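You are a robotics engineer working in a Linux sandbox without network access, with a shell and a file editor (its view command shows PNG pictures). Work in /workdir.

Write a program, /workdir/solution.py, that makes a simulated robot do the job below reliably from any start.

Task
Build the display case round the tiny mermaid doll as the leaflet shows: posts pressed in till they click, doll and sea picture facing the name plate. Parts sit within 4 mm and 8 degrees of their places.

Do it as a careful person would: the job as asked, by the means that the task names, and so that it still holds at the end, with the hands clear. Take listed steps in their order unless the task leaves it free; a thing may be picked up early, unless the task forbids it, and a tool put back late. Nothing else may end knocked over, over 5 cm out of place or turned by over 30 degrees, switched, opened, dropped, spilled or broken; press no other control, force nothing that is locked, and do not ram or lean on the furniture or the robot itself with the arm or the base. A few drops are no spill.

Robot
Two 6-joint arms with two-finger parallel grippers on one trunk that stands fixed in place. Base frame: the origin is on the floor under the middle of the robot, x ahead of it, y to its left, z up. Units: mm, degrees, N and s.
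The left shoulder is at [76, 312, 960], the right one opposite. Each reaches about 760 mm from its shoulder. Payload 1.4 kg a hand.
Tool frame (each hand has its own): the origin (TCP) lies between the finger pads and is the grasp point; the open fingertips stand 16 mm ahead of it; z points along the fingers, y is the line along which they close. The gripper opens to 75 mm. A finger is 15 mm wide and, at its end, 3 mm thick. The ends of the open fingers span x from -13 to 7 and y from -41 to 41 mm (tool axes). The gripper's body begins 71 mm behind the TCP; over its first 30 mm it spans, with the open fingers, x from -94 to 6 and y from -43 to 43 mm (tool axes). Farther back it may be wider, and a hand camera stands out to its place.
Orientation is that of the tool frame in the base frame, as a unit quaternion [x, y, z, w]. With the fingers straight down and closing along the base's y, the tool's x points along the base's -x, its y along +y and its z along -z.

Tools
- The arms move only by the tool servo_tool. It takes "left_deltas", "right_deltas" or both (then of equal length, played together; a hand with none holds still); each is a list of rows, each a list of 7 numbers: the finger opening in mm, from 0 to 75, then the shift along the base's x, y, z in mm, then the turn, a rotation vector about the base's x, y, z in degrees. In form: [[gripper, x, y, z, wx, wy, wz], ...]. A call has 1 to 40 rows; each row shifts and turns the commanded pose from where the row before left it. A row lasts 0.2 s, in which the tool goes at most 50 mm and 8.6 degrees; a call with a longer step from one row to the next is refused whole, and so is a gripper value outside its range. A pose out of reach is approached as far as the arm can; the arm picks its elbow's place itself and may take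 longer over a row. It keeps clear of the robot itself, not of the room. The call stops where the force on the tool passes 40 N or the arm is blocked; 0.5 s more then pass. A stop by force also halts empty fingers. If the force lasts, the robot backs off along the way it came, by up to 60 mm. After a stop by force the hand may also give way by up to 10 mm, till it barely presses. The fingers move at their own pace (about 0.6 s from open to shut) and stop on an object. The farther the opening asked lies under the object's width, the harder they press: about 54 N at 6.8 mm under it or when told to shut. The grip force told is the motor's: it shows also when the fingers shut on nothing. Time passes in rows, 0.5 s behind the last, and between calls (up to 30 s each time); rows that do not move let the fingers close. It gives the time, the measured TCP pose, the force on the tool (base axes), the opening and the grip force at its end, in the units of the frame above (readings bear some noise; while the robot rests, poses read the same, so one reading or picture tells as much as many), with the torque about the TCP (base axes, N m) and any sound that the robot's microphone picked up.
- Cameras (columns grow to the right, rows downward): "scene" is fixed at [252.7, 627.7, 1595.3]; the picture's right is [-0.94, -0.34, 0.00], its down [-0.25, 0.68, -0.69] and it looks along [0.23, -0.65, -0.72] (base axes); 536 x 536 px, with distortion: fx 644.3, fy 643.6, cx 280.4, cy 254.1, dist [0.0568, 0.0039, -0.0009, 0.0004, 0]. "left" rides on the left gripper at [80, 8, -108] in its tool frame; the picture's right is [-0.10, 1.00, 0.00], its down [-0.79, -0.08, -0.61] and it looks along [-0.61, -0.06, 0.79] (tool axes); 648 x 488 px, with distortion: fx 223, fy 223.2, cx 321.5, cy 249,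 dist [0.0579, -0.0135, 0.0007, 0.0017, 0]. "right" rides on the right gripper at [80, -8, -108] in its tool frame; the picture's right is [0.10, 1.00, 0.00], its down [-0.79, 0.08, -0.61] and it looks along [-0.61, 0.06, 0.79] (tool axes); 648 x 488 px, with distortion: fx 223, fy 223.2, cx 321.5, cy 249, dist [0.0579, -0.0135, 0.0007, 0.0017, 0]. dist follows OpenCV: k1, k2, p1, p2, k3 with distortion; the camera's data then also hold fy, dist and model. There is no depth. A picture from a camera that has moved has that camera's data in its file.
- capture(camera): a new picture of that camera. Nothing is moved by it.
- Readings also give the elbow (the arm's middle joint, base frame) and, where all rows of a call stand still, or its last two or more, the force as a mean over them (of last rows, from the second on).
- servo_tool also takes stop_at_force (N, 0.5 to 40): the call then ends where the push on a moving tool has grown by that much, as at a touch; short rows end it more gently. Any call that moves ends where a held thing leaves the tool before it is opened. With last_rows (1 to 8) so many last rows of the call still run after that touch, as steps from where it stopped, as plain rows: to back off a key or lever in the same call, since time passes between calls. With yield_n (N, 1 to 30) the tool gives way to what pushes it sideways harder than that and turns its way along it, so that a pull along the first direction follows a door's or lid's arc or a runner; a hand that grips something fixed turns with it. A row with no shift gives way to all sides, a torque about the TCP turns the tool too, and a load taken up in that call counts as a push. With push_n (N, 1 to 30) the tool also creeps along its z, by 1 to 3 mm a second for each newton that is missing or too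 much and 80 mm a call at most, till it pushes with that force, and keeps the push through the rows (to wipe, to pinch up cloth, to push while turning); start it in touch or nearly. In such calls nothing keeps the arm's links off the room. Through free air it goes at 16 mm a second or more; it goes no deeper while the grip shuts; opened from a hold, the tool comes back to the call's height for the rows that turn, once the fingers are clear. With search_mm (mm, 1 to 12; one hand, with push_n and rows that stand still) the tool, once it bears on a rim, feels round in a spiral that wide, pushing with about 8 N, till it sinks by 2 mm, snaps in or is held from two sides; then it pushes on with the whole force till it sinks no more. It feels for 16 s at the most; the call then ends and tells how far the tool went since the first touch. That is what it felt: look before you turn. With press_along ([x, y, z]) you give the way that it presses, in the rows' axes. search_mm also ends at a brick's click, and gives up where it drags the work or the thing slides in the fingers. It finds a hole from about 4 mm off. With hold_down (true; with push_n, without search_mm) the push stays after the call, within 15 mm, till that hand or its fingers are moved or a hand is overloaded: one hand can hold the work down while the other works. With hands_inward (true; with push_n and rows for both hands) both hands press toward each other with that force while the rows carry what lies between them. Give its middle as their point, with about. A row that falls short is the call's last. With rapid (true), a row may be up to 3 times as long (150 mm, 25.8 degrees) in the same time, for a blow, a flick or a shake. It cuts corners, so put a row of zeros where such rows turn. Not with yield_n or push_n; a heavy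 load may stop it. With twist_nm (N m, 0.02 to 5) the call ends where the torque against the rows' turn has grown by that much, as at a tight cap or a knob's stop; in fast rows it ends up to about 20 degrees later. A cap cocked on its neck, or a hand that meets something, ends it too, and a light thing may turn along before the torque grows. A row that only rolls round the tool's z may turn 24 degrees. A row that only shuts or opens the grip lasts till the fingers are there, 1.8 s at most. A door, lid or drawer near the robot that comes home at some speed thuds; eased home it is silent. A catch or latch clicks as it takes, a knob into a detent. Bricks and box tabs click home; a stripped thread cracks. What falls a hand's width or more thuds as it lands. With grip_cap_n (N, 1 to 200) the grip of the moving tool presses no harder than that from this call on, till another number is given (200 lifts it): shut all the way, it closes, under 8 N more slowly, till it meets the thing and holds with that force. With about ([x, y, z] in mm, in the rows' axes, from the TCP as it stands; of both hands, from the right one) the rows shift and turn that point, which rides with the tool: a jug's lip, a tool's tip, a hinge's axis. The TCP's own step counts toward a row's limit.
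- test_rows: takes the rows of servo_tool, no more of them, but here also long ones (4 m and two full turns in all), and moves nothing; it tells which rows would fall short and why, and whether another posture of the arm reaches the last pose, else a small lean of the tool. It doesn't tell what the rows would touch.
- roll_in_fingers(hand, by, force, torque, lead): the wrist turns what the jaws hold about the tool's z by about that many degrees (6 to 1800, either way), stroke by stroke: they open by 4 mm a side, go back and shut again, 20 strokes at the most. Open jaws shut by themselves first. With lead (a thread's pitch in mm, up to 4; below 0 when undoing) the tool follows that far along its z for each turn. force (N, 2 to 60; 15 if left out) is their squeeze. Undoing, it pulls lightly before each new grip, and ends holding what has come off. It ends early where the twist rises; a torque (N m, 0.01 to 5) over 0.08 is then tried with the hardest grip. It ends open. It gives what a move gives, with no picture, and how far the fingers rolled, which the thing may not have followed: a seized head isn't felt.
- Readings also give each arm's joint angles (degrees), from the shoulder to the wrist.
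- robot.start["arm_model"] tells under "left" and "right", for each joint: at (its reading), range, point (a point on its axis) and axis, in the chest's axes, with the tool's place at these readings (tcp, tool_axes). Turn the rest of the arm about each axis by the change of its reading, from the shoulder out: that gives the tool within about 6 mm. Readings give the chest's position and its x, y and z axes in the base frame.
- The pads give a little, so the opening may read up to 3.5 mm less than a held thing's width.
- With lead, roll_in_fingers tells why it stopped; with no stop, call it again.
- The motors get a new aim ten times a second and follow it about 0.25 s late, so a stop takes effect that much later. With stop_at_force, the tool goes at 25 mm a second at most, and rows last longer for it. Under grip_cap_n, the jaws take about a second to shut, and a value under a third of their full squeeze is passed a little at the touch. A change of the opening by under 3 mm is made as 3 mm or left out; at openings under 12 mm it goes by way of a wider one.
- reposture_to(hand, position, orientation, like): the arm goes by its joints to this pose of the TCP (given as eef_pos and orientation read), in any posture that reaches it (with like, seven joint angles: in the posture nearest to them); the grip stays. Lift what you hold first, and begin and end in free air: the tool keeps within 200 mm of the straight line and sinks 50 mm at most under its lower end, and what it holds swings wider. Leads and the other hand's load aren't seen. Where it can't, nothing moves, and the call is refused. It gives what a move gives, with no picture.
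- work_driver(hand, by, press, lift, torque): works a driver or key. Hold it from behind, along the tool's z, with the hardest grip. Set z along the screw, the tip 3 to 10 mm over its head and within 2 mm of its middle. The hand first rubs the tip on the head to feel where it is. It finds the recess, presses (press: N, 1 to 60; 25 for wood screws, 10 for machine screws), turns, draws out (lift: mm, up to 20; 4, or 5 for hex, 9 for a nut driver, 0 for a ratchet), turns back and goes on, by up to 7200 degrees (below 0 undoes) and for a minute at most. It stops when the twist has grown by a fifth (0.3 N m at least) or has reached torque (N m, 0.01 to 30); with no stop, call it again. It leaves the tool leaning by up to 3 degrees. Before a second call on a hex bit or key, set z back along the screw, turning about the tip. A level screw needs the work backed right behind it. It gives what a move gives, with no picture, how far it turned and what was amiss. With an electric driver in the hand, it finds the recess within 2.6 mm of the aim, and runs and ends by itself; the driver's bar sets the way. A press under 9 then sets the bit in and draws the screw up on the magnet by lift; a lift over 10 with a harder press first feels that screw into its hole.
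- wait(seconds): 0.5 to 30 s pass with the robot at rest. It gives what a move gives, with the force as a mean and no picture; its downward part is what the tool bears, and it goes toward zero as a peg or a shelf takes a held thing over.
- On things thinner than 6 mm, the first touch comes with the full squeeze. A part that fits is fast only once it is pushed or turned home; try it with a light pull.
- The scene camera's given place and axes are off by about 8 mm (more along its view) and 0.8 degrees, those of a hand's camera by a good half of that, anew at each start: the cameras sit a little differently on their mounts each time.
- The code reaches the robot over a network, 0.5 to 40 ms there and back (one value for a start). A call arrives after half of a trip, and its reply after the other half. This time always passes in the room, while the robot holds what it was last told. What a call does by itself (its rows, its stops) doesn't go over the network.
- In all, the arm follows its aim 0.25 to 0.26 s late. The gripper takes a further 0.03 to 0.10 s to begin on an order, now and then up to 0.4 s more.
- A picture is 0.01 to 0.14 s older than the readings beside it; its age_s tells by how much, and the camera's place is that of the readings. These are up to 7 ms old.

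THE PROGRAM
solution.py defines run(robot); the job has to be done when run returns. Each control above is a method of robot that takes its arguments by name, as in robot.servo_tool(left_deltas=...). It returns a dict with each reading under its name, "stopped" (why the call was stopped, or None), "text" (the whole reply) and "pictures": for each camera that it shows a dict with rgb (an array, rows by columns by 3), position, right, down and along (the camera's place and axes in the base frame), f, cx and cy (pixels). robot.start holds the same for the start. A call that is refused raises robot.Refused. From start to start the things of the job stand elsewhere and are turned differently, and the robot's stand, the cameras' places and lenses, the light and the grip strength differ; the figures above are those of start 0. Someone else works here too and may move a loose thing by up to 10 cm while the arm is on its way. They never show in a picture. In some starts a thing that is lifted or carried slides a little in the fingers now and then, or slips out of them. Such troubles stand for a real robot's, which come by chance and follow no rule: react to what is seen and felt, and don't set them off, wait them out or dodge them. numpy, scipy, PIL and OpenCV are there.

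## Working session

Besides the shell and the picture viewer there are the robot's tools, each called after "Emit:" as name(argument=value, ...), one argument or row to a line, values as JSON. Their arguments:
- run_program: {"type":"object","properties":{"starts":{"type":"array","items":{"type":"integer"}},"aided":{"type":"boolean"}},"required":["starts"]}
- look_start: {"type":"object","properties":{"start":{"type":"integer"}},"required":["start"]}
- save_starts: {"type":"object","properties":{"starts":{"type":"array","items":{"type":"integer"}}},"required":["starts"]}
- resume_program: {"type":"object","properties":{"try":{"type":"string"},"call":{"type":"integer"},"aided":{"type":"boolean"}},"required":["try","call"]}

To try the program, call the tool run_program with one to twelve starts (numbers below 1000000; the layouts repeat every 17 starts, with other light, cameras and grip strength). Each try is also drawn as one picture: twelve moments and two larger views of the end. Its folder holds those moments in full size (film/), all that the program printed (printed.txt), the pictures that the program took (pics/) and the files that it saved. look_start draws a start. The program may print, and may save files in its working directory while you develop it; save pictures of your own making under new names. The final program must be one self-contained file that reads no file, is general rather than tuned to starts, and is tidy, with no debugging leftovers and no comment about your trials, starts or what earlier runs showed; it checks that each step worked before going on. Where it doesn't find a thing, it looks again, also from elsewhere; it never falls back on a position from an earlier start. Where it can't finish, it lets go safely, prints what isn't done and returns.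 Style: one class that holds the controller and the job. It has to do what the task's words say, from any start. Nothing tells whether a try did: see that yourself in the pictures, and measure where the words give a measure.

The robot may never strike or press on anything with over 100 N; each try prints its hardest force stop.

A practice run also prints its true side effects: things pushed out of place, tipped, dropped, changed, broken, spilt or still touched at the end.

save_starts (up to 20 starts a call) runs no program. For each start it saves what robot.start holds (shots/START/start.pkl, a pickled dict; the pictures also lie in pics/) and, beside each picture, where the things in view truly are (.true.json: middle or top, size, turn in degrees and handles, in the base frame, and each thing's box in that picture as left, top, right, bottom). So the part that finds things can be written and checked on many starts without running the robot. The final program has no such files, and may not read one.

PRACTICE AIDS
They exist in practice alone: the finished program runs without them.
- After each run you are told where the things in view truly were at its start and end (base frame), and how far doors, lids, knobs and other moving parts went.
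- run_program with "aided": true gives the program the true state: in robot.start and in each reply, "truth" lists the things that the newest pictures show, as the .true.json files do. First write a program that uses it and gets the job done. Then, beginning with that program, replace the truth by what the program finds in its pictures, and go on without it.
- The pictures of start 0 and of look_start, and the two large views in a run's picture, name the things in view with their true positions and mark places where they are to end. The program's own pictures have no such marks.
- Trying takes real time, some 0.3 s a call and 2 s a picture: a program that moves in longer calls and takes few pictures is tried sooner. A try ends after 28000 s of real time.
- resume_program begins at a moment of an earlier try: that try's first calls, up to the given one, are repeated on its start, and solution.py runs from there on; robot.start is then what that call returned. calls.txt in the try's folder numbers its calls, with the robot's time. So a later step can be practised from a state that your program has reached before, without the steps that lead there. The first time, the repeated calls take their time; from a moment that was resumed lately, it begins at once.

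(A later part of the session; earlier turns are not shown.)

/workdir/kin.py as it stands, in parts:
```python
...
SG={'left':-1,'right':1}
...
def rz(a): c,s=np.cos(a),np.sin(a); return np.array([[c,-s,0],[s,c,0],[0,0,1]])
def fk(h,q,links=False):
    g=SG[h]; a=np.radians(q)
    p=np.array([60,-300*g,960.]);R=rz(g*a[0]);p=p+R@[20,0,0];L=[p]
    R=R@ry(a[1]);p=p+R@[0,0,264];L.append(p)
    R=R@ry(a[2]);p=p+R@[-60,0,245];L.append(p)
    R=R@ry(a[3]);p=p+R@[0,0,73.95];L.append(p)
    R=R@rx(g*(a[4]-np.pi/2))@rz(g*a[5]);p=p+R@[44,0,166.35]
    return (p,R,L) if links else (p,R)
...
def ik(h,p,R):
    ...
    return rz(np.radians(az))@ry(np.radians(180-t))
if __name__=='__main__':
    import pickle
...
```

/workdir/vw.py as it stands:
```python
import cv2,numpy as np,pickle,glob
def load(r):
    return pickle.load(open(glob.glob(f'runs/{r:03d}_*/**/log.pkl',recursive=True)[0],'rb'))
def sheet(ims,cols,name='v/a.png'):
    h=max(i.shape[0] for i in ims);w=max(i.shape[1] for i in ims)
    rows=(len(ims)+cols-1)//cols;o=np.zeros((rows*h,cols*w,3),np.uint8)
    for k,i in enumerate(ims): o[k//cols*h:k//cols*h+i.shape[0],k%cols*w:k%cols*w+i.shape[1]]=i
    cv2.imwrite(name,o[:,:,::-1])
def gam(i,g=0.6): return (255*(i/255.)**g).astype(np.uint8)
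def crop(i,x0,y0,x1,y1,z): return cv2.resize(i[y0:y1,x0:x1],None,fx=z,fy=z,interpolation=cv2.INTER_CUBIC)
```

```bash
cd /workdir
cat > vis.py <<'E'
import numpy as np, cv2
from scipy.spatial.transform import Rotation as Ro
from kin import *
def frame(R=np.eye(3),p=(0,0,0)):
    T=np.eye(4);T[:3,:3]=R;T[:3,3]=p;return T
def inv(T): return frame(T[:3,:3].T,-T[:3,:3].T@T[:3,3])
def app(T,P): return P@T[:3,:3].T+T[:3,3]
def rot(w): return cv2.Rodrigues(np.asarray(w,float))[0]
def rvec(R): return Ro.from_matrix(R).as_rotvec()
def twist(x): return frame(rot(np.radians(x[3:6])),x[:3])
def untwist(T): return np.r_[T[:3,3],np.degrees(rvec(T[:3,:3]))]
def flat(x,y,yaw,z=730): return frame(rz(np.radians(yaw)),(x,y,z))
class Pic:
    def __init__(s,d):
        s.rgb=d['rgb'];s.f=np.array([d['f'],d.get('fy',d['f'])]);s.c=np.array([d['cx'],d['cy']]);s.k=np.array(d.get('dist',np.zeros(5)),float)
        u,_,v=np.linalg.svd(np.array([d['right'],d['down'],d['along']]).T);s.T=frame(u@v,d['position'])
        s.im=cv2.GaussianBlur(np.sqrt(s.rgb.astype(np.float32)+4)*16,(0,0),.5)
        s.h,s.w=s.rgb.shape[:2];s.mask=np.zeros((s.h,s.w),bool)
    def px(s,P):
        z=np.maximum(P[...,2],1e-3);x=np.clip(P[...,0]/z,-2.1,2.1);y=np.clip(P[...,1]/z,-1.6,1.6);r=x*x+y*y;k=s.k
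        g=1+r*(k[0]+r*(k[1]+r*k[4]))
        return np.stack([x*g+2*k[2]*x*y+k[3]*(r+2*x*x),y*g+k[2]*(r+2*y*y)+2*k[3]*x*y],-1)*s.f+s.c
    def ray(s,uv):
        K=np.array([[s.f[0],0,s.c[0]],[0,s.f[1],s.c[1]],[0,0,1]])
        n=cv2.undistortPoints(np.array(uv,float).reshape(-1,1,2),K,s.k)[:,0];return np.c_[n,np.ones(len(n))]
    def at(s,uv,im=None):
        uv=uv.astype(np.float32);return cv2.remap(s.im if im is None else im,uv[...,0],uv[...,1],cv2.INTER_CUBIC,borderMode=cv2.BORDER_REPLICATE)
class Shape:
    def __init__(s): s.P=np.zeros((0,3));s.D=s.P;s.N1=s.P;s.N2=s.P;s.tag=np.zeros(0,object);s.boxes=[]
    def add(s,P,D,n1,n2,tag):
        b=lambda v:np.broadcast_to(v,P.shape)
        s.P=np.r_[s.P,P];s.D=np.r_[s.D,b(D)];s.N1=np.r_[s.N1,b(n1)];s.N2=np.r_[s.N2,b(n2)];s.tag=np.r_[s.tag,[tag]*len(P)]
    def line(s,a,b,n1,n2,tag,step=4,end=1.5):
        a=np.array(a,float);b=np.array(b,float);L=np.linalg.norm(b-a);d=(b-a)/L
        s.add(a+np.linspace(end,L-end,max(2,int(L/step)))[:,None]*d,d,n1,n2,tag)
    def box(s,c,half,z0,z1,tag,kinds='tvb',solid=True,step=4):
        up=np.array([0,0,1.])
        for k in range(4):
            n=rz(k*np.pi/2)[:,0].round();t=np.cross(up,n);h=np.r_[half,0];m=np.r_[c,0]+n*h
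            if 't' in kinds:s.line(m-t*h+z1*up,m+t*h+z1*up,n,up,tag+'t',step)
            if 'b' in kinds:s.line(m-t*h+z0*up,m+t*h+z0*up,n,n,tag+'b',step)
            if 'v' in kinds:s.line(m+t*h+z0*up,m+t*h+z1*up,n,t,tag+'v',step)
        if solid:s.boxes.append((np.r_[np.array(c)-half,z0],np.r_[np.array(c)+half,z1]))
    def ring(s,r,z,tag,n=28):
        a=np.arange(n)*2*np.pi/n;s.add(np.c_[r*np.cos(a),r*np.sin(a),np.full(n,z)],np.c_[-np.sin(a),np.cos(a),0*a],[0,0,1],[0,0,1],tag)
def hidden(eye,P,T,boxes,pad=-.4):
    e=app(inv(T),eye);d=app(inv(T),P)-e;d[np.abs(d)<1e-9]=1e-9;out=np.zeros(len(P),bool)
    for lo,hi in boxes:
        a=(lo-pad-e)/d;b=(hi+pad-e)/d;t0=np.minimum(a,b).max(1);t1=np.maximum(a,b).min(1)
        out|=(t0<t1)&(t0<1)&(t1>0)
    return out
def visible(pic,C,things,i):
    sh,T=things[i];P=app(T,sh.P);v=app(inv(T),C[:3,3])-sh.P;v/=np.linalg.norm(v,axis=1)[:,None]
    ok=np.maximum((v*sh.N1).sum(1),(v*sh.N2).sum(1))>.05
    Q=app(inv(C),P);uv=pic.px(Q);ok&=(Q[:,2]>20)&(uv>3).all(1)&(uv<[pic.w-4,pic.h-4]).all(1)
    j=np.flatnonzero(ok);j=j[~pic.mask[uv[j,1].astype(int),uv[j,0].astype(int)]]
    for k,(s2,T2) in enumerate(things): j=j[~hidden(C[:3,3],P[j],T2,s2.boxes,-.4 if k==i else 1.)]
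    return j
def normals(pic,M,sh,j):
    uv=pic.px(app(M,sh.P[j]));t=pic.px(app(M,sh.P[j]+sh.D[j]))-uv;t/=np.linalg.norm(t,axis=1)[:,None]+1e-9
    return uv,t[:,::-1]*[1,-1],t
def search(pic,uv,n,t,r):
    o=np.arange(-r-1,r+1.01,.5)
    g=sum(pic.at(uv[:,None]+o[None,:,None]*n[:,None]+a*t[:,None]) for a in(-1,0,1))/3
    g=np.linalg.norm(g[:,2:]-g[:,:-2],axis=2);o=o[2:-2];m=g[:,1:-1]
    sc=np.where((m>=g[:,:-2])&(m>g[:,2:]),np.sqrt(m)*np.exp(-.5*(o/(.8*r))**2),0);k=sc.argmax(1);i=np.arange(len(k))
    a,b,c=g[i,k],g[i,k+1],g[i,k+2]
    return o[k]+.25*(a-c)/np.minimum(a-2*b+c,-1e-6),np.where(sc[i,k]>0,b,0)
def draw(pic,C,things,z=2,g=.7):
    im=cv2.resize((255*(pic.rgb/255.)**g).astype(np.uint8),None,fx=z,fy=z,interpolation=cv2.INTER_CUBIC)
    for i,(sh,T) in enumerate(things):
        j=visible(pic,C,things,i)
        for u in (pic.px(app(inv(C)@T,sh.P[j]))+.5)*z-.5: cv2.circle(im,tuple(int(round(a*8)) for a in u),8,(0,255,0),-1,cv2.LINE_AA,3)
    return im
def fitcam(pic,C,things,radii=(8,5,3,2,1.5),use=None):
    for r in radii:
        A=[];b=[];W=[];info=[]
        for i,(sh,T) in enumerate(things):
            if use is not None and i not in use: continue
            j=visible(pic,C,things,i)
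            if len(j)==0: continue
            M=inv(C)@T;uv,n,t=normals(pic,M,sh,j);d,g=search(pic,uv,n,t,r);Q=app(M,sh.P[j])
            J=np.stack([((pic.px(app(inv(twist(e*.01)),Q))-uv)*n).sum(1)/.01 for e in np.eye(6)],1)
            A.append(J);b.append(d);W.append(np.clip((g-2)/8,0,1));info.append((i,j,uv,n,d,g))
        A=np.vstack(A);b=np.concatenate(b);W=np.concatenate(W);x=np.zeros(6)
        for it in range(8):
            w=W/(1+((b-A@x)/(.25*r if it else r))**2)**2;x=np.linalg.solve(A.T@(A*w[:,None])+np.diag([.002]*3+[.05]*3),A.T@(w*b))
        C=C@twist(x)
    e=b-A@x
    return C,(np.abs(e[W>0])<.7).sum()/len(e),len(e),info
def coarse(pic,C,things,use,R=40):
    "best picture shift+roll of the listed things' edges"
    gx=cv2.Sobel(pic.im,-1,1,0)/8;gy=cv2.Sobel(pic.im,-1,0,1)/8
    G=[cv2.GaussianBlur(np.minimum(np.linalg.norm(gx*np.cos(a)+gy*np.sin(a),axis=2),10)-np.minimum(np.linalg.norm(gy*np.cos(a)-gx*np.sin(a),axis=2),10),(0,0),2) for a in np.arange(8)*np.pi/8]
    G=np.pad(np.array(G)*~pic.mask,((0,0),(200,200),(200,200)));best=[]
    P=[];D=[]
    for i in use:
        sh,T=things[i];j=visible(pic,C,things,i)[::2];P.append(app(inv(C)@T,sh.P[j]));D.append(app(inv(C)@T,sh.P[j]+sh.D[j]))
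    P=np.vstack(P);D=np.vstack(D);t=pic.px(D)-pic.px(P);k=np.round(np.arctan2(-t[:,0],t[:,1])/np.pi*8).astype(int)%8
    for a in np.arange(-7,7.1,.7):
        for b in np.arange(-7,7.1,.7):
            for c in (-4,-2,0,2,4):
                M=twist([0,0,0,a,b,c]);u=np.clip(pic.px(app(inv(M),P)).round().astype(int)+200,0,[pic.w+399,pic.h+399]);best.append((G[k,u[:,1],u[:,0]].mean(),a,b,c))
    best.sort(reverse=True);return [C@twist([0,0,0,*b[1:]]) for b in best[:3]]
def plinth(hp=50,hh=5,rr=19):
    s=Shape();s.box((0,0),(68,68),0,22,'P')
    for x in(-hp,hp):
        for y in(-hp,hp):
            n=len(s.P);s.box((x,y),(hh,hh),0,22,'H','t',False,3);s.N1[n:]=[0,0,1]
    s.ring(rr,22,'R');return s
def lid():
    s=Shape();s.box((0,0),(66,66),0,12,'L');s.boxes.append((np.array([-11,-11,12]),np.array([11,11,39])));return s
def pblock():
    s=Shape();s.box((0,0),(36,45),0,18,'B')
    for x in(-22,22):
        for y in(-28,28): s.box((x,y),(9,9),18,130,'p','v')
    return s
def rack():
    s=Shape();s.box((0,0),(53,84),0,20,'K');s.box((0,67.5),(45.5,1.5),20,118,'S','tv');return s
E
cat > t1.py <<'E'
from vis import *;from vw import *;import sys
np.set_printoptions(precision=2,suppress=True,linewidth=200)
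things=[(plinth(),flat(434,11,-99)),(lid(),flat(612,-113,-99)),(pblock(),flat(480.5,-114.5,-89)),(rack(),flat(496,163,-97))]
L=load(3);ims=[]
gm=np.zeros((488,648),np.uint8);cv2.fillPoly(gm,[np.array([(262,205),(272,215),(268,320),(370,320),(372,215),(390,215),(500,335),(440,488),(190,488),(120,335)])],1)
for i in (3,6,8,10,16,18):
    p=Pic(L[i]);p.mask=gm>0
    R=[fitcam(p,C,things) for C in coarse(p,p.T,things,range(4))];C,q,n,info=max(R,key=lambda r:r[1])
    print(i,q,n,untwist(inv(p.T)@C));ims.append(draw(p,C,things,2)[:620,300:1100])
sheet(ims[:4],2)
E
python3 t1.py
```

```text
3 0.8633405639913232 922 [-4.89  3.9  -1.56  0.82  0.62 -0.66]
6 0.7758215962441315 852 [-4.91  0.87 -1.34  0.92  0.69 -0.69]
8 0.8723702664796634 713 [-6.82  1.42  0.82  0.83  0.48 -1.41]
10 0.8404145077720208 965 [-3.37  2.52 -1.46  0.58  0.53 -0.78]
16 0.8606476938174681 1019 [ 1.17 -0.93 -2.56 -0.69 -0.18  0.92]
18 0.8541114058355438 754 [ 1.48  0.17 -0.63 -0.06 -0.4   1.25]
```

View /workdir/v/a.png

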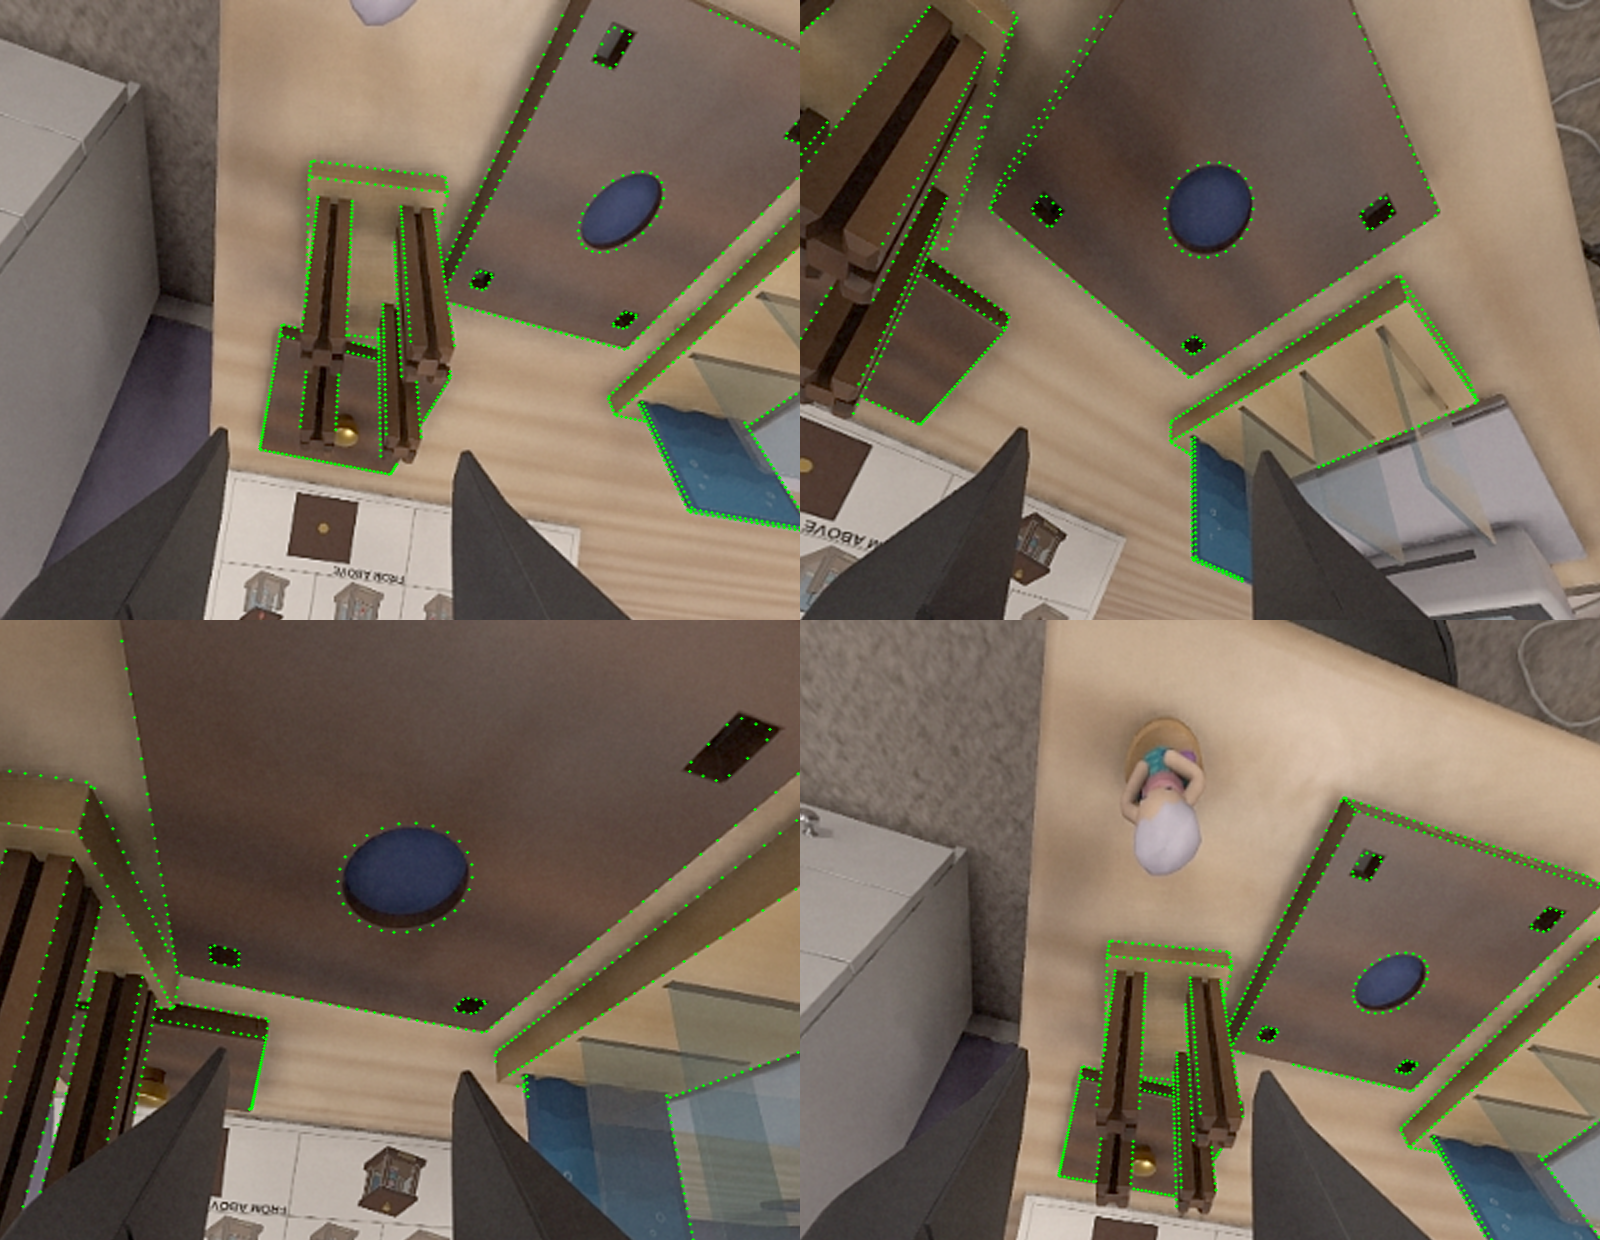

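```bash
cd /workdir; cat > ba.py <<'E'
from vis import *;import pickle,sys
np.set_printoptions(precision=2,suppress=True,linewidth=200)
G=dict(ph=68,pz0=0,hp=50,hh=5,rr=18,rd=4,lh=66,lt=12,lz0=0,bx=36,by=45,bz=18,px=22,py=28,pw=9,gw=2.2,kx=53,ky=84,kz=20,sw=45.5,st=118,sy=67.5,sy2=22.5,ct=118,cw=45.5)
X0=np.array([434,11,-99, 612,-113,-99, 480.5,-114.5,-89, 496,163,-97.])
def build(g,X):
    s=Shape();s.box((0,0),(g['ph'],)*2,g['pz0'],22,'P',step=4.1)
    for x in(-1,1):
        for y in(-1,1):
            n=len(s.P);s.box((x*g['hp'],y*g['hp']),(g['hh'],)*2,0,22,'H','t',False,2.9);s.N1[n:]=[0,0,1]
    s.ring(g['rr'],22,'R')
    l=Shape();l.box((0,0),(g['lh'],)*2,g['lz0'],g['lt'],'L',step=4.9);l.boxes.append((np.array([-11,-11,12]),np.array([11,11,39])))
    b=Shape();b.box((0,0),(g['bx'],g['by']),0,g['bz'],'B',step=4.13)
    for x in(-1,1):
        for y in(-1,1):
            c=np.array([x*g['px'],y*g['py']]);b.box(c,(g['pw'],)*2,18,128,'p','v')
            for k in range(4):
                n=rz(k*np.pi/2)[:,0];t=rz(k*np.pi/2)[:,1]
                for e in(-1,1):
                    p=np.r_[c,0]+n*g['pw']+t*e*g['gw'];b.line(p+[0,0,20],p+[0,0,126],n,n,'g',6)
    k=Shape();k.box((0,0),(g['kx'],g['ky']),0,g['kz'],'K',step=4.17);k.box((0,g['sy']),(g['sw'],1.5),20,g['st'],'S','tv',step=4.22)
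    for y in (g['sy2'],-g['sy2'],-g['sy']): k.box((0,y),(g['cw'],1.5),20,g['ct'],'C','tv',False,step=4.22)
    return [(sh,flat(*X[3*i:3*i+3])) for i,sh in enumerate((s,l,b,k))]
gm=np.zeros((488,648),np.uint8);cv2.fillPoly(gm,[np.array([(255,205),(272,210),(268,320),(370,320),(372,210),(395,205),(520,335),(460,488),(190,488),(120,335)])],1)
if __name__=='__main__':
    L=pickle.load(open('runs/003_start0/log.pkl','rb'))[3:20]+[d for r in('0','17') for d in pickle.load(open(f'runs/004_start{r}/log.pkl','rb')) if d['tag']=='rand'][::2]
    th=build(G,X0);V=[]
    for d in L:
        p=Pic(d);p.mask=gm>0
        try: C,q,n,_=fitcam(p,coarse(p,p.T,th,range(4))[0],th)
        except Exception as e: continue
        if q>.6 and n>500: V.append([p,C])
    print(len(V),len(L));keys=list(G);x=np.r_[X0,[G[k] for k in keys]]
    mk=lambda x:build(dict(zip(keys,x[12:])),x[:12])
    for it in range(4):
        th=mk(x);dth=[mk(x+.01*e) for e in np.eye(len(x))];H=np.zeros((len(x),)*2);gv=np.zeros(len(x));st={}
        for v in V:
            p=v[0];v[1],q,n,info=fitcam(p,v[1],th,(2,1.5));C=v[1];A=[];B=[];b=[];W=[]
            for i,j,uv,n,d,g in info:
                Q=app(inv(C)@th[i][1],th[i][0].P[j]);uv0=p.px(Q);d=d-((uv0-uv)*n).sum(1)
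                A.append(np.stack([((p.px(app(inv(twist(e*.01)),Q))-uv0)*n).sum(1)/.01 for e in np.eye(6)],1))
                B.append(np.stack([((p.px(app(inv(C)@t[i][1],t[i][0].P[j]))-uv0)*n).sum(1)/.01 if len(t[i][0].P)==len(th[i][0].P) else 0*d for t in dth],1))
                b.append(d);W.append(np.clip((g-2)/8,0,1)/(1+(d/.7)**2)**2)
                for t,dd,gg in zip(th[i][0].tag[j],d,g): st.setdefault(t,[]).append((dd,gg))
            A=np.vstack(A);B=np.vstack(B);b=np.concatenate(b);W=np.concatenate(W)[:,None]
            S=np.linalg.solve(A.T@(A*W),A.T@(np.c_[B,b]*W));B2=np.c_[B,b]-A@S;M=B2.T@(B2*W);H+=M[:-1,:-1];gv+=M[:-1,-1]
        pr=np.full(len(x),.1);pr[:3]=1e7;pr[12+keys.index('hp')]=1e7
        x=x+np.linalg.solve(H+np.diag(pr),gv);print(x[:12],{k:round(float(v),2) for k,v in zip(keys,x[12:])})
    for t,v in st.items(): v=np.array(v);print(t,len(v),'mad %.2f g %.1f'%(np.median(np.abs(v[:,0])),np.median(v[:,1])),end='; ')
    pickle.dump((dict(zip(keys,x[12:])),x[:12]),open('geom.pkl','wb'))
E
time python3 ba.py
```

```text
59 61
[ 434.     11.    -99.    612.49 -112.92  -99.01  480.76 -114.54  -88.81  496.22  163.15  -96.9 ] {'ph': 67.92, 'pz0': 0.07, 'hp': 50.0, 'hh': 5.18, 'rr': 17.8, 'rd': 4.0, 'lh': 65.96, 'lt': 13.12, 'lz0': 0.43, 'bx': 35.91, 'by': 44.98, 'bz': 17.67, 'px': 22.01, 'py': 28.05, 'pw': 8.98, 'gw': 1.99, 'kx': 53.07, 'ky': 84.09, 'kz': 19.84, 'sw': 45.4, 'st': 117.79, 'sy': 67.66, 'sy2': 22.54, 'ct': 117.91, 'cw': 45.42}
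[ 434.     11.    -99.    612.45 -112.84  -99.02  480.81 -114.52  -88.74  496.3   163.18  -96.86] {'ph': 67.89, 'pz0': 0.13, 'hp': 50.0, 'hh': 5.26, 'rr': 17.74, 'rd': 4.0, 'lh': 65.89, 'lt': 13.63, 'lz0': 0.55, 'bx': 35.84, 'by': 44.95, 'bz': 17.53, 'px': 22.01, 'py': 28.05, 'pw': 8.97, 'gw': 1.94, 'kx': 53.09, 'ky': 84.1, 'kz': 19.77, 'sw': 45.3, 'st': 117.68, 'sy': 67.7, 'sy2': 22.55, 'ct': 117.89, 'cw': 45.37}
[ 434.     11.    -99.    612.38 -112.8   -99.01  480.82 -114.49  -88.72  496.34  163.17  -96.84] {'ph': 67.86, 'pz0': 0.15, 'hp': 50.0, 'hh': 5.29, 'rr': 17.72, 'rd': 4.0, 'lh': 65.84, 'lt': 13.79, 'lz0': 0.6, 'bx': 35.8, 'by': 44.93, 'bz': 17.45, 'px': 22.01, 'py': 28.05, 'pw': 8.97, 'gw': 1.92, 'kx': 53.09, 'ky': 84.1, 'kz': 19.75, 'sw': 45.24, 'st': 117.62, 'sy': 67.7, 'sy2': 22.55, 'ct': 117.87, 'cw': 45.34}
[ 434.     11.    -99.    612.33 -112.78  -99.    480.82 -114.48  -88.71  496.35  163.16  -96.83] {'ph': 67.85, 'pz0': 0.17, 'hp': 50.0, 'hh': 5.3, 'rr': 17.71, 'rd': 4.0, 'lh': 65.82, 'lt': 13.85, 'lz0': 0.61, 'bx': 35.78, 'by': 44.92, 'bz': 17.41, 'px': 22.01, 'py': 28.04, 'pw': 8.96, 'gw': 1.92, 'kx': 53.09, 'ky': 84.09, 'kz': 19.74, 'sw': 45.2, 'st': 117.59, 'sy': 67.7, 'sy2': 22.55, 'ct': 117.86, 'cw': 45.32}
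Pt 6211 mad 0.14 g 30.9; Pb 1376 mad 0.13 g 37.9; Ht 2277 mad 0.15 g 47.4; R 1501 mad 0.16 g 35.3; Lt 3491 mad 0.12 g 42.9; Lv 177 mad 0.28 g 51.4; Lb 1282 mad 0.11 g 57.0; Bt 2510 mad 0.22 g 16.3; Bv 582 mad 0.21 g 15.7; Bb 1595 mad 0.23 g 11.3; pv 14541 mad 0.15 g 31.3; g 12455 mad 0.15 g 40.9; Kt 4460 mad 0.09 g 30.8; Kb 2327 mad 0.16 g 17.3; Kv 395 mad 0.19 g 21.3; St 1945 mad 0.35 g 38.7; Sv 3004 mad 0.31 g 44.9; Ct 5326 mad 0.26 g 11.4; Cv 8683 mad 0.21 g 12.7; Pv 333 mad 0.13 g 44.6; 
real	0m40.260s
user	0m46.720s
sys	0m1.600s
```

```bash
cd /workdir
cat > t2.py <<'E'
from ba import *
g,X=pickle.load(open('geom.pkl','rb'));th=build(g,X);out=[]
for r in ('0','17'):
    for d in pickle.load(open(f'runs/004_start{r}/log.pkl','rb')):
        p=Pic(d);p.mask=gm>0
        C,q,n,_=fitcam(p,coarse(p,p.T,th,range(4))[0],th);h=d['cam']
        Tt=frame(Ro.from_quat(d['read'][h+'_orientation']).as_matrix(),d['read'][h+'_eef_pos'])
        out.append(dict(r=r,h=h,tag=d['tag'],T=p.T,C=C,q=q,Tt=Tt,jq=np.delete(d['read'][h+'_joint angles'],2),F=d['read'][h+'_force']))
pickle.dump(out,open('cams.pkl','wb'))
E
python3 t2.py; cat > t3.py <<'E'
from vis import *;import pickle
from scipy.optimize import least_squares
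np.set_printoptions(precision=2,suppress=True,linewidth=200)
O=pickle.load(open('cams.pkl','rb'))
def grav(h,q):
    p,R,L=fk(h,q,True);S,E,P5,W=L;az=np.radians(SG[h]*q[0]);t=np.array([-np.sin(az),np.cos(az),0])
    hand=W+R@[10,0,60];ms=[(.9,(S+E)/2,1),(1.0,(E+P5)/2,2),(.4,(P5+W)/2,3),(1.0,hand,5)]
    d=(W-P5)/73.95;ax=[None,t,t,t,np.cross(t,d)*SG[h],R[:,2]*SG[h]];pt=[None,S,E,P5,W,W]
    return np.array([0]+[sum(np.cross(c-pt[j],[0,0,-9.81e-3*m])@ax[j] for m,c,k in ms if k>=j) for j in range(1,6)])
for r in('0','17'):
  for h in SG:
    A=[o for o in O if o['r']==r and o['h']==h and o['q']>.6]
    M=np.array([untwist(inv(o['Tt'])@o['T']) for o in A]);M0=twist(M.mean(0));print(r,h,len(A),'mount',M.mean(0),M.std(0))
    Q=[];
    for o in A: T=o['T']@inv(M0);Q.append(ik(h,T[:3,3],T[:3,:3]))
    Q=np.array(Q);Gv=np.array([grav(h,q) for q in Q])
    def res(x,full=False):
        e=[]
        for o,q,g in zip(A,Q,Gv):
            p,R=fk(h,q+x[:6]+x[12:18]*g);T=frame(R,p);Tt=o['C']@inv(M0@twist(x[6:12]));e.append(np.r_[Tt[:3,3]-p,np.degrees(rvec(Tt[:3,:3]@R.T))])
        e=np.array(e)
        return e if full else np.r_[(e/[1,1,1,.25,.25,.25]).ravel(),x[:6]/2,x[6:9]/3,x[9:12]/.4,x[12:18]/1]
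    print('   raw',res(np.zeros(18),True).mean(0),res(np.zeros(18),True).std(0))
    x=least_squares(res,np.zeros(18),loss='soft_l1').x;e=res(x,True);print('   off',x[:6],'mnt',x[6:12],'sag',x[12:],'\n   std',e.std(0))
    if r=='0' and h=='right':
        print('g',Gv.mean(0),Gv.std(0))
        for o,q in list(zip(A,Q))[1:31]:
            Tt=o['C']@inv(M0@twist(x[6:12]));print('     ',o['tag'],ik(h,Tt[:3,3],Tt[:3,:3])-q-x[:6]-x[12:]*grav(h,q))
E
python3 t3.py
```

```text
0 left 47 mount [  80.33    8.84 -107.62  -28.39  -31.35   91.8 ] [0.45 0.32 0.24 0.05 0.05 0.04]
   raw [-1.09 -0.96 -0.2   0.31 -1.18 -0.67] [1.08 1.01 0.48 0.18 0.31 0.14]
   off [ 0.45 -1.25  1.6  -1.24  0.33 -0.56] mnt [-0.09 -1.26 -0.39  0.1   0.47  0.35] sag [ 0.    0.05 -0.09  0.25  0.95 -0.01] 
   std [0.67 0.92 0.41 0.09 0.08 0.14]
0 right 47 mount [  79.11   -7.31 -106.91  -30.55  -27.7    81.15] [0.32 0.54 0.18 0.05 0.06 0.05]
   raw [-0.23 -3.19  0.7  -0.57  0.4   0.95] [0.84 0.98 0.67 0.32 0.38 0.14]
   off [-0.47 -0.4   0.2   0.53 -0.71 -1.33] mnt [ 0.92  1.55  0.06 -0.18 -0.28 -0.38] sag [-0.    0.04 -0.02  0.36  0.75 -0.  ] 
   std [0.67 0.95 0.53 0.08 0.06 0.14]
g [ 0.    9.59  5.05  0.4  -0.01 -0.  ] [0.   0.58 0.14 0.1  0.07 0.  ]
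      j0 3 [-0.03  0.02 -0.08  0.09  0.    0.01]
      j0 0 [ 0.21 -0.06  0.03 -0.01 -0.    0.04]
      j0 -3 [ 0.19  0.02 -0.1   0.05 -0.07  0.02]
      j0 0 [-0.13  0.02 -0.11  0.08 -0.01  0.02]
      j1 3 [-0.18  0.   -0.02  0.02 -0.07  0.02]
      j1 0 [-0.12  0.11  0.02 -0.01 -0.04 -0.01]
      j1 -3 [-0.05 -0.01  0.3  -0.17  0.02  0.08]
      j1 0 [-0.08  0.   -0.05  0.02 -0.    0.01]
      j2 3 [-0.07 -0.03  0.01 -0.02  0.01  0.03]
      j2 0 [-0.09 -0.04  0.04 -0.02  0.02 -0.02]
      j2 -3 [-0.12 -0.04  0.04 -0.03 -0.06 -0.02]
      j2 0 [-0.08 -0.01 -0.09  0.06 -0.02  0.  ]
      j3 3 [-0.08  0.01 -0.08 -0.01  0.01  0.06]
      j3 0 [-0.08 -0.07  0.05  0.01 -0.04  0.  ]
      j3 -3 [-0.09 -0.02 -0.05  0.07 -0.08 -0.08]
      j3 0 [-0.01 -0.03  0.05 -0.07  0.01  0.03]
      j4 3 [-0.04  0.03 -0.09  0.01 -0.05  0.03]
      j4 0 [ 0.01 -0.05  0.02 -0.01  0.18  0.04]
      j4 -3 [-0.01  0.05 -0.16  0.09  0.2   0.02]
      j4 0 [ 0.01 -0.02  0.02 -0.03 -0.03  0.05]
      j5 3 [-0.01 -0.03  0.03 -0.07 -0.03 -0.08]
      j5 0 [-0.06  0.07 -0.18  0.1  -0.06  0.05]
      j5 -3 [-0.06 -0.    0.04 -0.08 -0.03  0.06]
      j5 0 [-0.03  0.02 -0.1   0.07 -0.   -0.05]
      rand [ 0.21  0.27 -0.7   0.38 -0.07  0.1 ]
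      rand [ 0.12  0.13 -0.24  0.14 -0.13  0.06]
      rand [-0.1   0.25 -0.25  0.12  0.02 -0.02]
      rand [ 0.17  0.09 -0.08 -0.01  0.05  0.02]
      rand [-0.09  1.27 -2.55  1.26 -0.04 -0.09]
      rand [ 0.29  0.29 -0.26  0.12  0.03  0.05]
17 left 47 mount [  79.08    8.22 -107.22  -28.44  -31.46   91.81] [0.28 0.43 0.21 0.06 0.06 0.05]
   raw [ 1.22 -4.43 -3.4   0.02 -0.92 -0.54] [1.69 1.5  0.88 0.09 0.17 0.13]
   off [ 0.38 -1.74  2.23 -1.38  0.33 -0.3 ] mnt [-0.73 -0.73  6.49  0.    0.14  0.16] sag [-0.    0.07 -0.11  0.23  0.89 -0.01] 
   std [0.62 0.82 0.41 0.09 0.08 0.14]
17 right 47 mount [  79.64   -8.71 -107.16  -30.51  -27.8    81.12] [0.45 0.31 0.28 0.05 0.04 0.05]
   raw [ 0.5  -2.72 -3.65 -0.68  0.81  1.  ] [1.1  1.59 0.7  0.2  0.39 0.13]
   off [-0.16 -0.07 -0.27  0.43 -0.66 -1.2 ] mnt [-1.86  0.07  1.64  0.19 -0.28 -0.16] sag [ 0.    0.04  0.04  0.35  0.8  -0.01] 
   std [0.72 0.91 0.5  0.13 0.1  0.14]
```

```bash
cd /workdir
cat > t4.py <<'E'
from vis import *;import pickle
np.set_printoptions(precision=2,suppress=True,linewidth=200)
def jac(h,q):
    p,R=fk(h,q);J=[]
    for e in np.eye(6):
        p2,R2=fk(h,q+e*.01);J.append(np.r_[(p2-p)/1000,rvec(R2@R.T)]/np.radians(.01))
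    return np.array(J).T
for r in ['004_start0','004_start17']:
  J=pickle.load(open(f'runs/{r}/J.pkl','rb'))
  for h in SG:
    A=[j for j in J if j[0]==h and j[1]==1][:61]
    tau=np.array([jac(h,a[4]).T@np.r_[a[6],a[7]] for a in A]);e=np.radians([a[4]-a[3] for a in A])
    print(r,h,[ (np.polyfit(e[:,j],tau[:,j],1).round(2).tolist(), np.corrcoef(e[:,j],tau[:,j])[0,1].round(2).item()) for j in range(6)])
E
python3 t4.py
```

```text
004_start0 left [([63.06, 0.01], 0.57), ([6.72, 0.29], 0.11), ([40.36, 0.38], 0.22), ([15.97, 0.77], 0.17), ([4.92, 0.02], 0.29), ([6.74, -0.01], 0.7)]
004_start0 right [([38.44, -0.08], 0.38), ([8.17, 0.59], 0.14), ([98.9, 0.81], 0.62), ([58.43, 0.88], 0.38), ([6.3, 0.05], 0.37), ([3.54, -0.04], 0.26)]
004_start17 left [([41.54, 0.01], 0.33), ([-5.52, 0.18], -0.07), ([161.0, -1.24], 0.56), ([44.1, 0.93], 0.34), ([4.66, 0.01], 0.27), ([4.32, -0.01], 0.51)]
004_start17 right [([36.87, -0.05], 0.31), ([-2.85, 0.28], -0.04), ([93.77, 0.43], 0.41), ([33.14, 0.7], 0.23), ([5.42, 0.02], 0.33), ([5.21, -0.04], 0.4)]
```

```bash
cd /workdir; python3 -c "
from vw import *
L=load(3)
f=lambda i:crop(gam(L[i]['rgb'],.45),190,195,450,375,3)
sheet([f(21),f(22),f(23),f(26)],2)
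"
```

```text
(no output)
```

View /workdir/v/a.png

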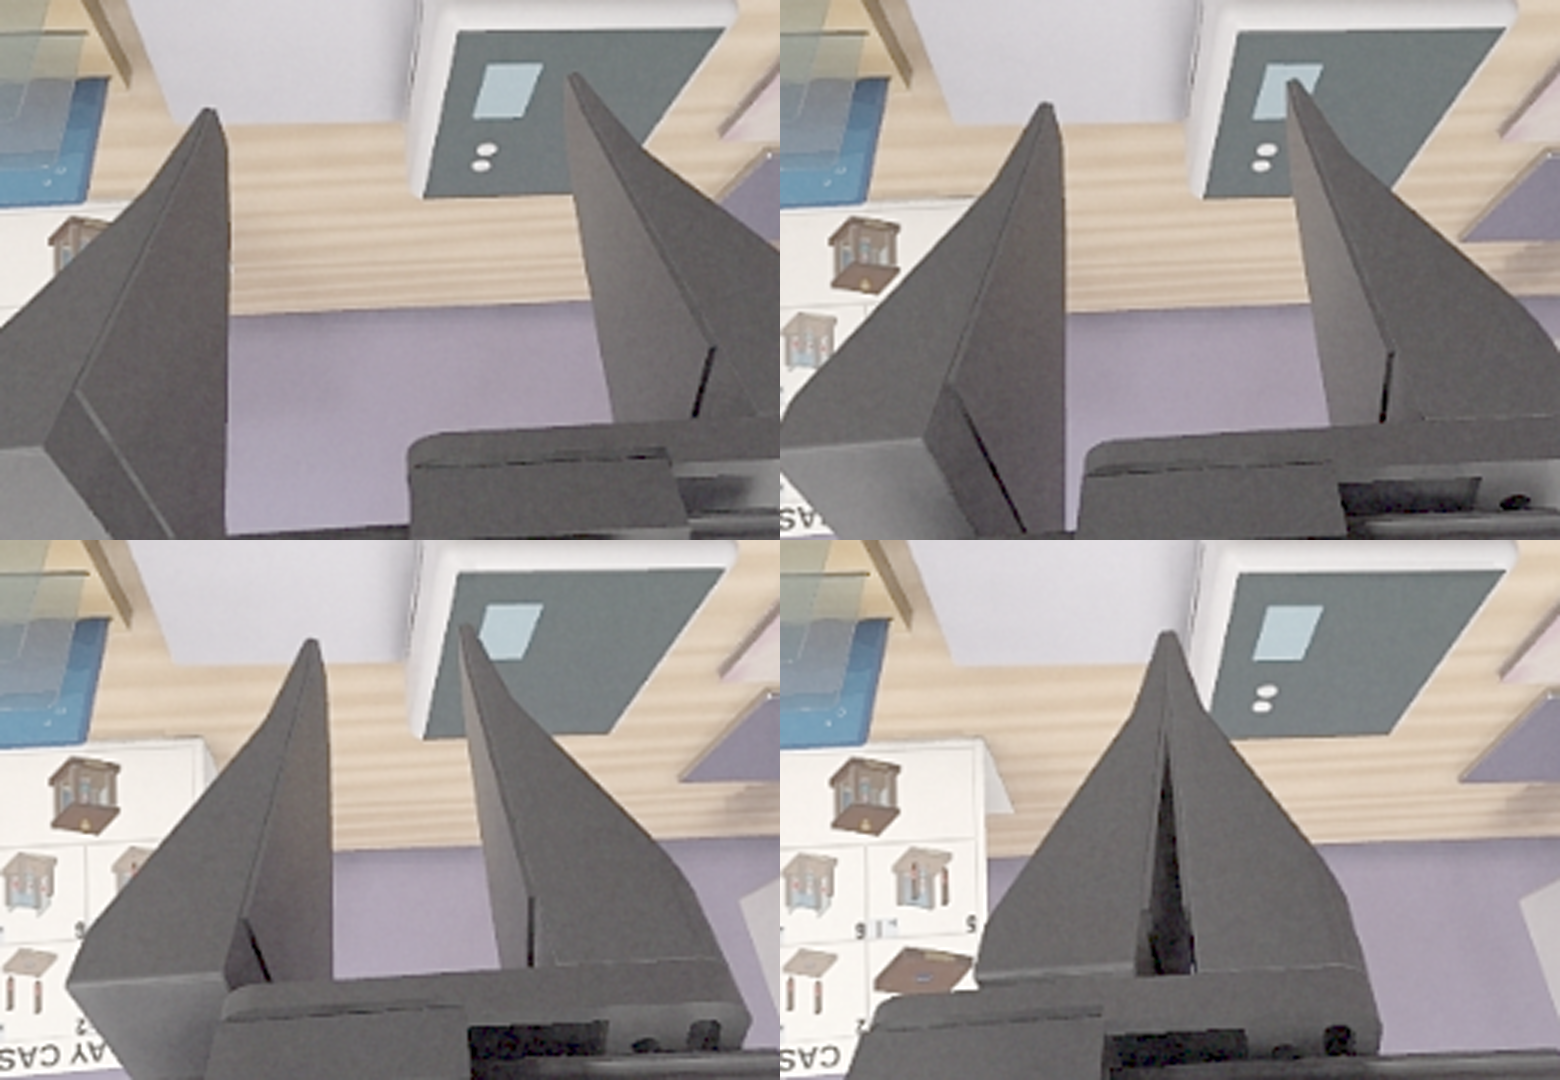

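```bash
cd /workdir; cat > fing.py <<'E'
from vis import *;from vw import *
np.set_printoptions(precision=2,suppress=True,linewidth=200)
L=load(3)
def mount(d,rd,h): return inv(frame(Ro.from_quat(rd[h+'_orientation']).as_matrix(),rd[h+'_eef_pos']))@Pic(d).T
M=mount(L[22],L[22]['read'],'left');p=Pic(L[21])
def tri(a,b,oa=75.1,ob=30.1):
    ra=M[:3,:3]@p.ray([(190+a[0]/3-.33,195+a[1]/3-.33)])[0];rb=M[:3,:3]@p.ray([(190+b[0]/3-.33,195+b[1]/3-.33)])[0]
    ca=M[:3,3]+[0,oa/2,0];cb=M[:3,3]+[0,ob/2,0];t=np.linalg.lstsq(np.c_[ra,-rb],cb-ca,rcond=None)[0];P=(ca+t[0]*ra+cb+t[1]*rb)/2;return P*[1,-1,1]
tipo=tri((204,109),(305,100));tipi=tri((215,108),(317,99));ko=tri((147,187),(268,178));ki=tri((226,148),(326,138));lo=tri((0,328),(165,310));li=tri((227,440),(332,430))
V=np.array([lo,ko,tipo,tipi,ki,li]);print(V)
data=[]  # (pic, opening, mount index)
mounts=[M]
for i,o in zip(range(21,26),(50,30.1,16,4,0)): data.append((Pic(L[i+1]),o,0))
data.append((Pic(L[21]),75.1,0))
for s in range(17):
    st=pickle.load(open(f'shots/{s}/start.pkl','rb'))
    for h in SG: mounts.append(mount(st['pictures'][h],st,h));data.append((Pic(st['pictures'][h]),75.1,len(mounts)-1))
print('reported', [untwist(m) for m in mounts[1:7]])
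def shape(V,o):
    s=Shape();N=[14,8,2,3,14]
    for g in(-1,1):
        W=(V+[0,o/2,0])*[1,g,1]
        for k in range(5):
            if k>=3 and o<12: continue
            u=(np.arange(N[k])+1)/(N[k]+1);d=W[k+1]-W[k];s.add(W[k]+u[:,None]*d,d/np.linalg.norm(d),[.6,0,-.8],[.6,0,-.8],str(k))
    return s
X=np.zeros((len(mounts),6));V0=V.copy();sig=np.array([3,3,3,.3,.3,.3])
for it,r in enumerate((10,8,5,3,2,2,1.5,1.5,1.5)):
    n=18+6*len(mounts);H=np.zeros((n,n));gv=np.zeros(n);E=[]
    for pic,o,m in data:
        sh=shape(V,o);C=mounts[m]@twist(X[m]);j=np.arange(len(sh.P));uv,nn,t=normals(pic,inv(C),sh,j);d,g=search(pic,uv,nn,t,r)
        J=np.zeros((len(j),n))
        for k,e in enumerate(np.eye(6)): J[:,18+6*m+k]=((pic.px(app(inv(mounts[m]@twist(X[m]+.01*e)),sh.P))-uv)*nn).sum(1)/.01
        if it>2:
            for k,e in enumerate(np.eye(18)): J[:,k]=((pic.px(app(inv(C),shape(V+.01*e.reshape(6,3),o).P))-uv)*nn).sum(1)/.01
        w=np.clip((g-2)/8,0,1)/(1+(d/(.5*r))**2)**2/.4**2;H+=J.T@(J*w[:,None]);gv+=J.T@(w*d);E.append(np.median(np.abs(d)))
    pr=np.r_[np.full(18,1/5**2),np.tile(1/sig**2,len(mounts))];x=np.r_[(V-V0).ravel(),X.ravel()]
    dx=np.linalg.solve(H+np.diag(pr),gv-pr*x);V=V+dx[:18].reshape(6,3);X+=dx[18:].reshape(-1,6)
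print(V);print(np.array(E));print(X[0],X[1::2].mean(0),X[2::2].mean(0),X.std(0))
print('true mounts L',np.mean([untwist(m@twist(x)) for m,x in zip(mounts[1::2],X[1::2])],0),np.std([untwist(m@twist(x)) for m,x in zip(mounts[1::2],X[1::2])],0))
print('true mounts R',np.mean([untwist(m@twist(x)) for m,x in zip(mounts[2::2],X[2::2])],0),np.std([untwist(m@twist(x)) for m,x in zip(mounts[2::2],X[2::2])],0))
print('rep L',np.mean([untwist(m) for m in mounts[1::2]],0),np.std([untwist(m) for m in mounts[1::2]],0))
print('rep R',np.mean([untwist(m) for m in mounts[2::2]],0),np.std([untwist(m) for m in mounts[2::2]],0))
sheet([draw(pic,mounts[m]@twist(X[m]),[(shape(V,o),np.eye(4))],2,.5)[400:760,380:900] for pic,o,m in [data[i] for i in(1,4,9,12,20,33)]],3)
E
python3 fing.py
```

```text
[[ 12.12  13.78 -48.03]
 [  5.57   6.73 -12.15]
 [  3.44   3.39  16.96]
 [  4.1    0.52  15.9 ]
 [ -4.39  -0.31  12.82]
 [-49.92   2.38 -29.37]]
reported [array([  79.68,    8.81, -107.36,  -28.51,  -31.35,   91.76]), array([  78.76,   -6.78, -107.29,  -30.52,  -27.68,   81.16]), array([  80.37,    6.76, -107.25,  -28.54,  -31.43,   91.65]), array([  80.73,   -8.71, -107.2 ,  -30.65,  -27.72,   80.98]), array([  80.74,    8.55, -107.5 ,  -28.39,  -31.32,   91.71]), array([  80.59,   -6.98, -107.23,  -30.52,  -27.67,   81.07])]
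[[  6.98  20.69 -45.65]
 [  6.41   7.46 -12.53]
 [  5.92   2.84  15.57]
 [  5.     0.42  16.04]
 [ -5.88  -0.46  13.2 ]
 [-47.4    2.07 -31.72]]
[0.06 0.1  0.16 0.17 1.42 0.11 0.05 0.08 0.1  0.16 0.44 0.41 0.21 0.43 0.07 0.19 0.08 0.09 0.57 0.37 0.27 0.54 0.1  0.16 0.08 0.1  0.33 0.32 0.06 0.53 0.38 0.35 0.47 0.33 0.06 0.26 0.45 0.2  0.45
 0.17]
[-0.73  0.16 -1.42  0.26  0.28  0.4 ] [ 0.17 -0.38  0.33  0.04  0.03 -0.  ] [-0.72  0.29 -0.28 -0.06  0.12 -0.02] [1.9  2.89 5.   0.31 0.25 0.44]
true mounts L [  80.      8.1  -106.93  -28.45  -31.32   91.74] [3.07 1.57 5.28 0.3  0.37 0.44]
true mounts R [  79.77   -8.37 -107.6   -30.71  -27.67   81.06] [2.51 2.11 4.9  0.35 0.37 0.36]
rep L [  79.92    7.92 -107.43  -28.46  -31.37   91.75] [0.94 0.8  0.14 0.08 0.08 0.06]
rep R [  79.9    -7.65 -107.21  -30.58  -27.72   81.13] [0.88 0.82 0.19 0.08 0.07 0.09]
```

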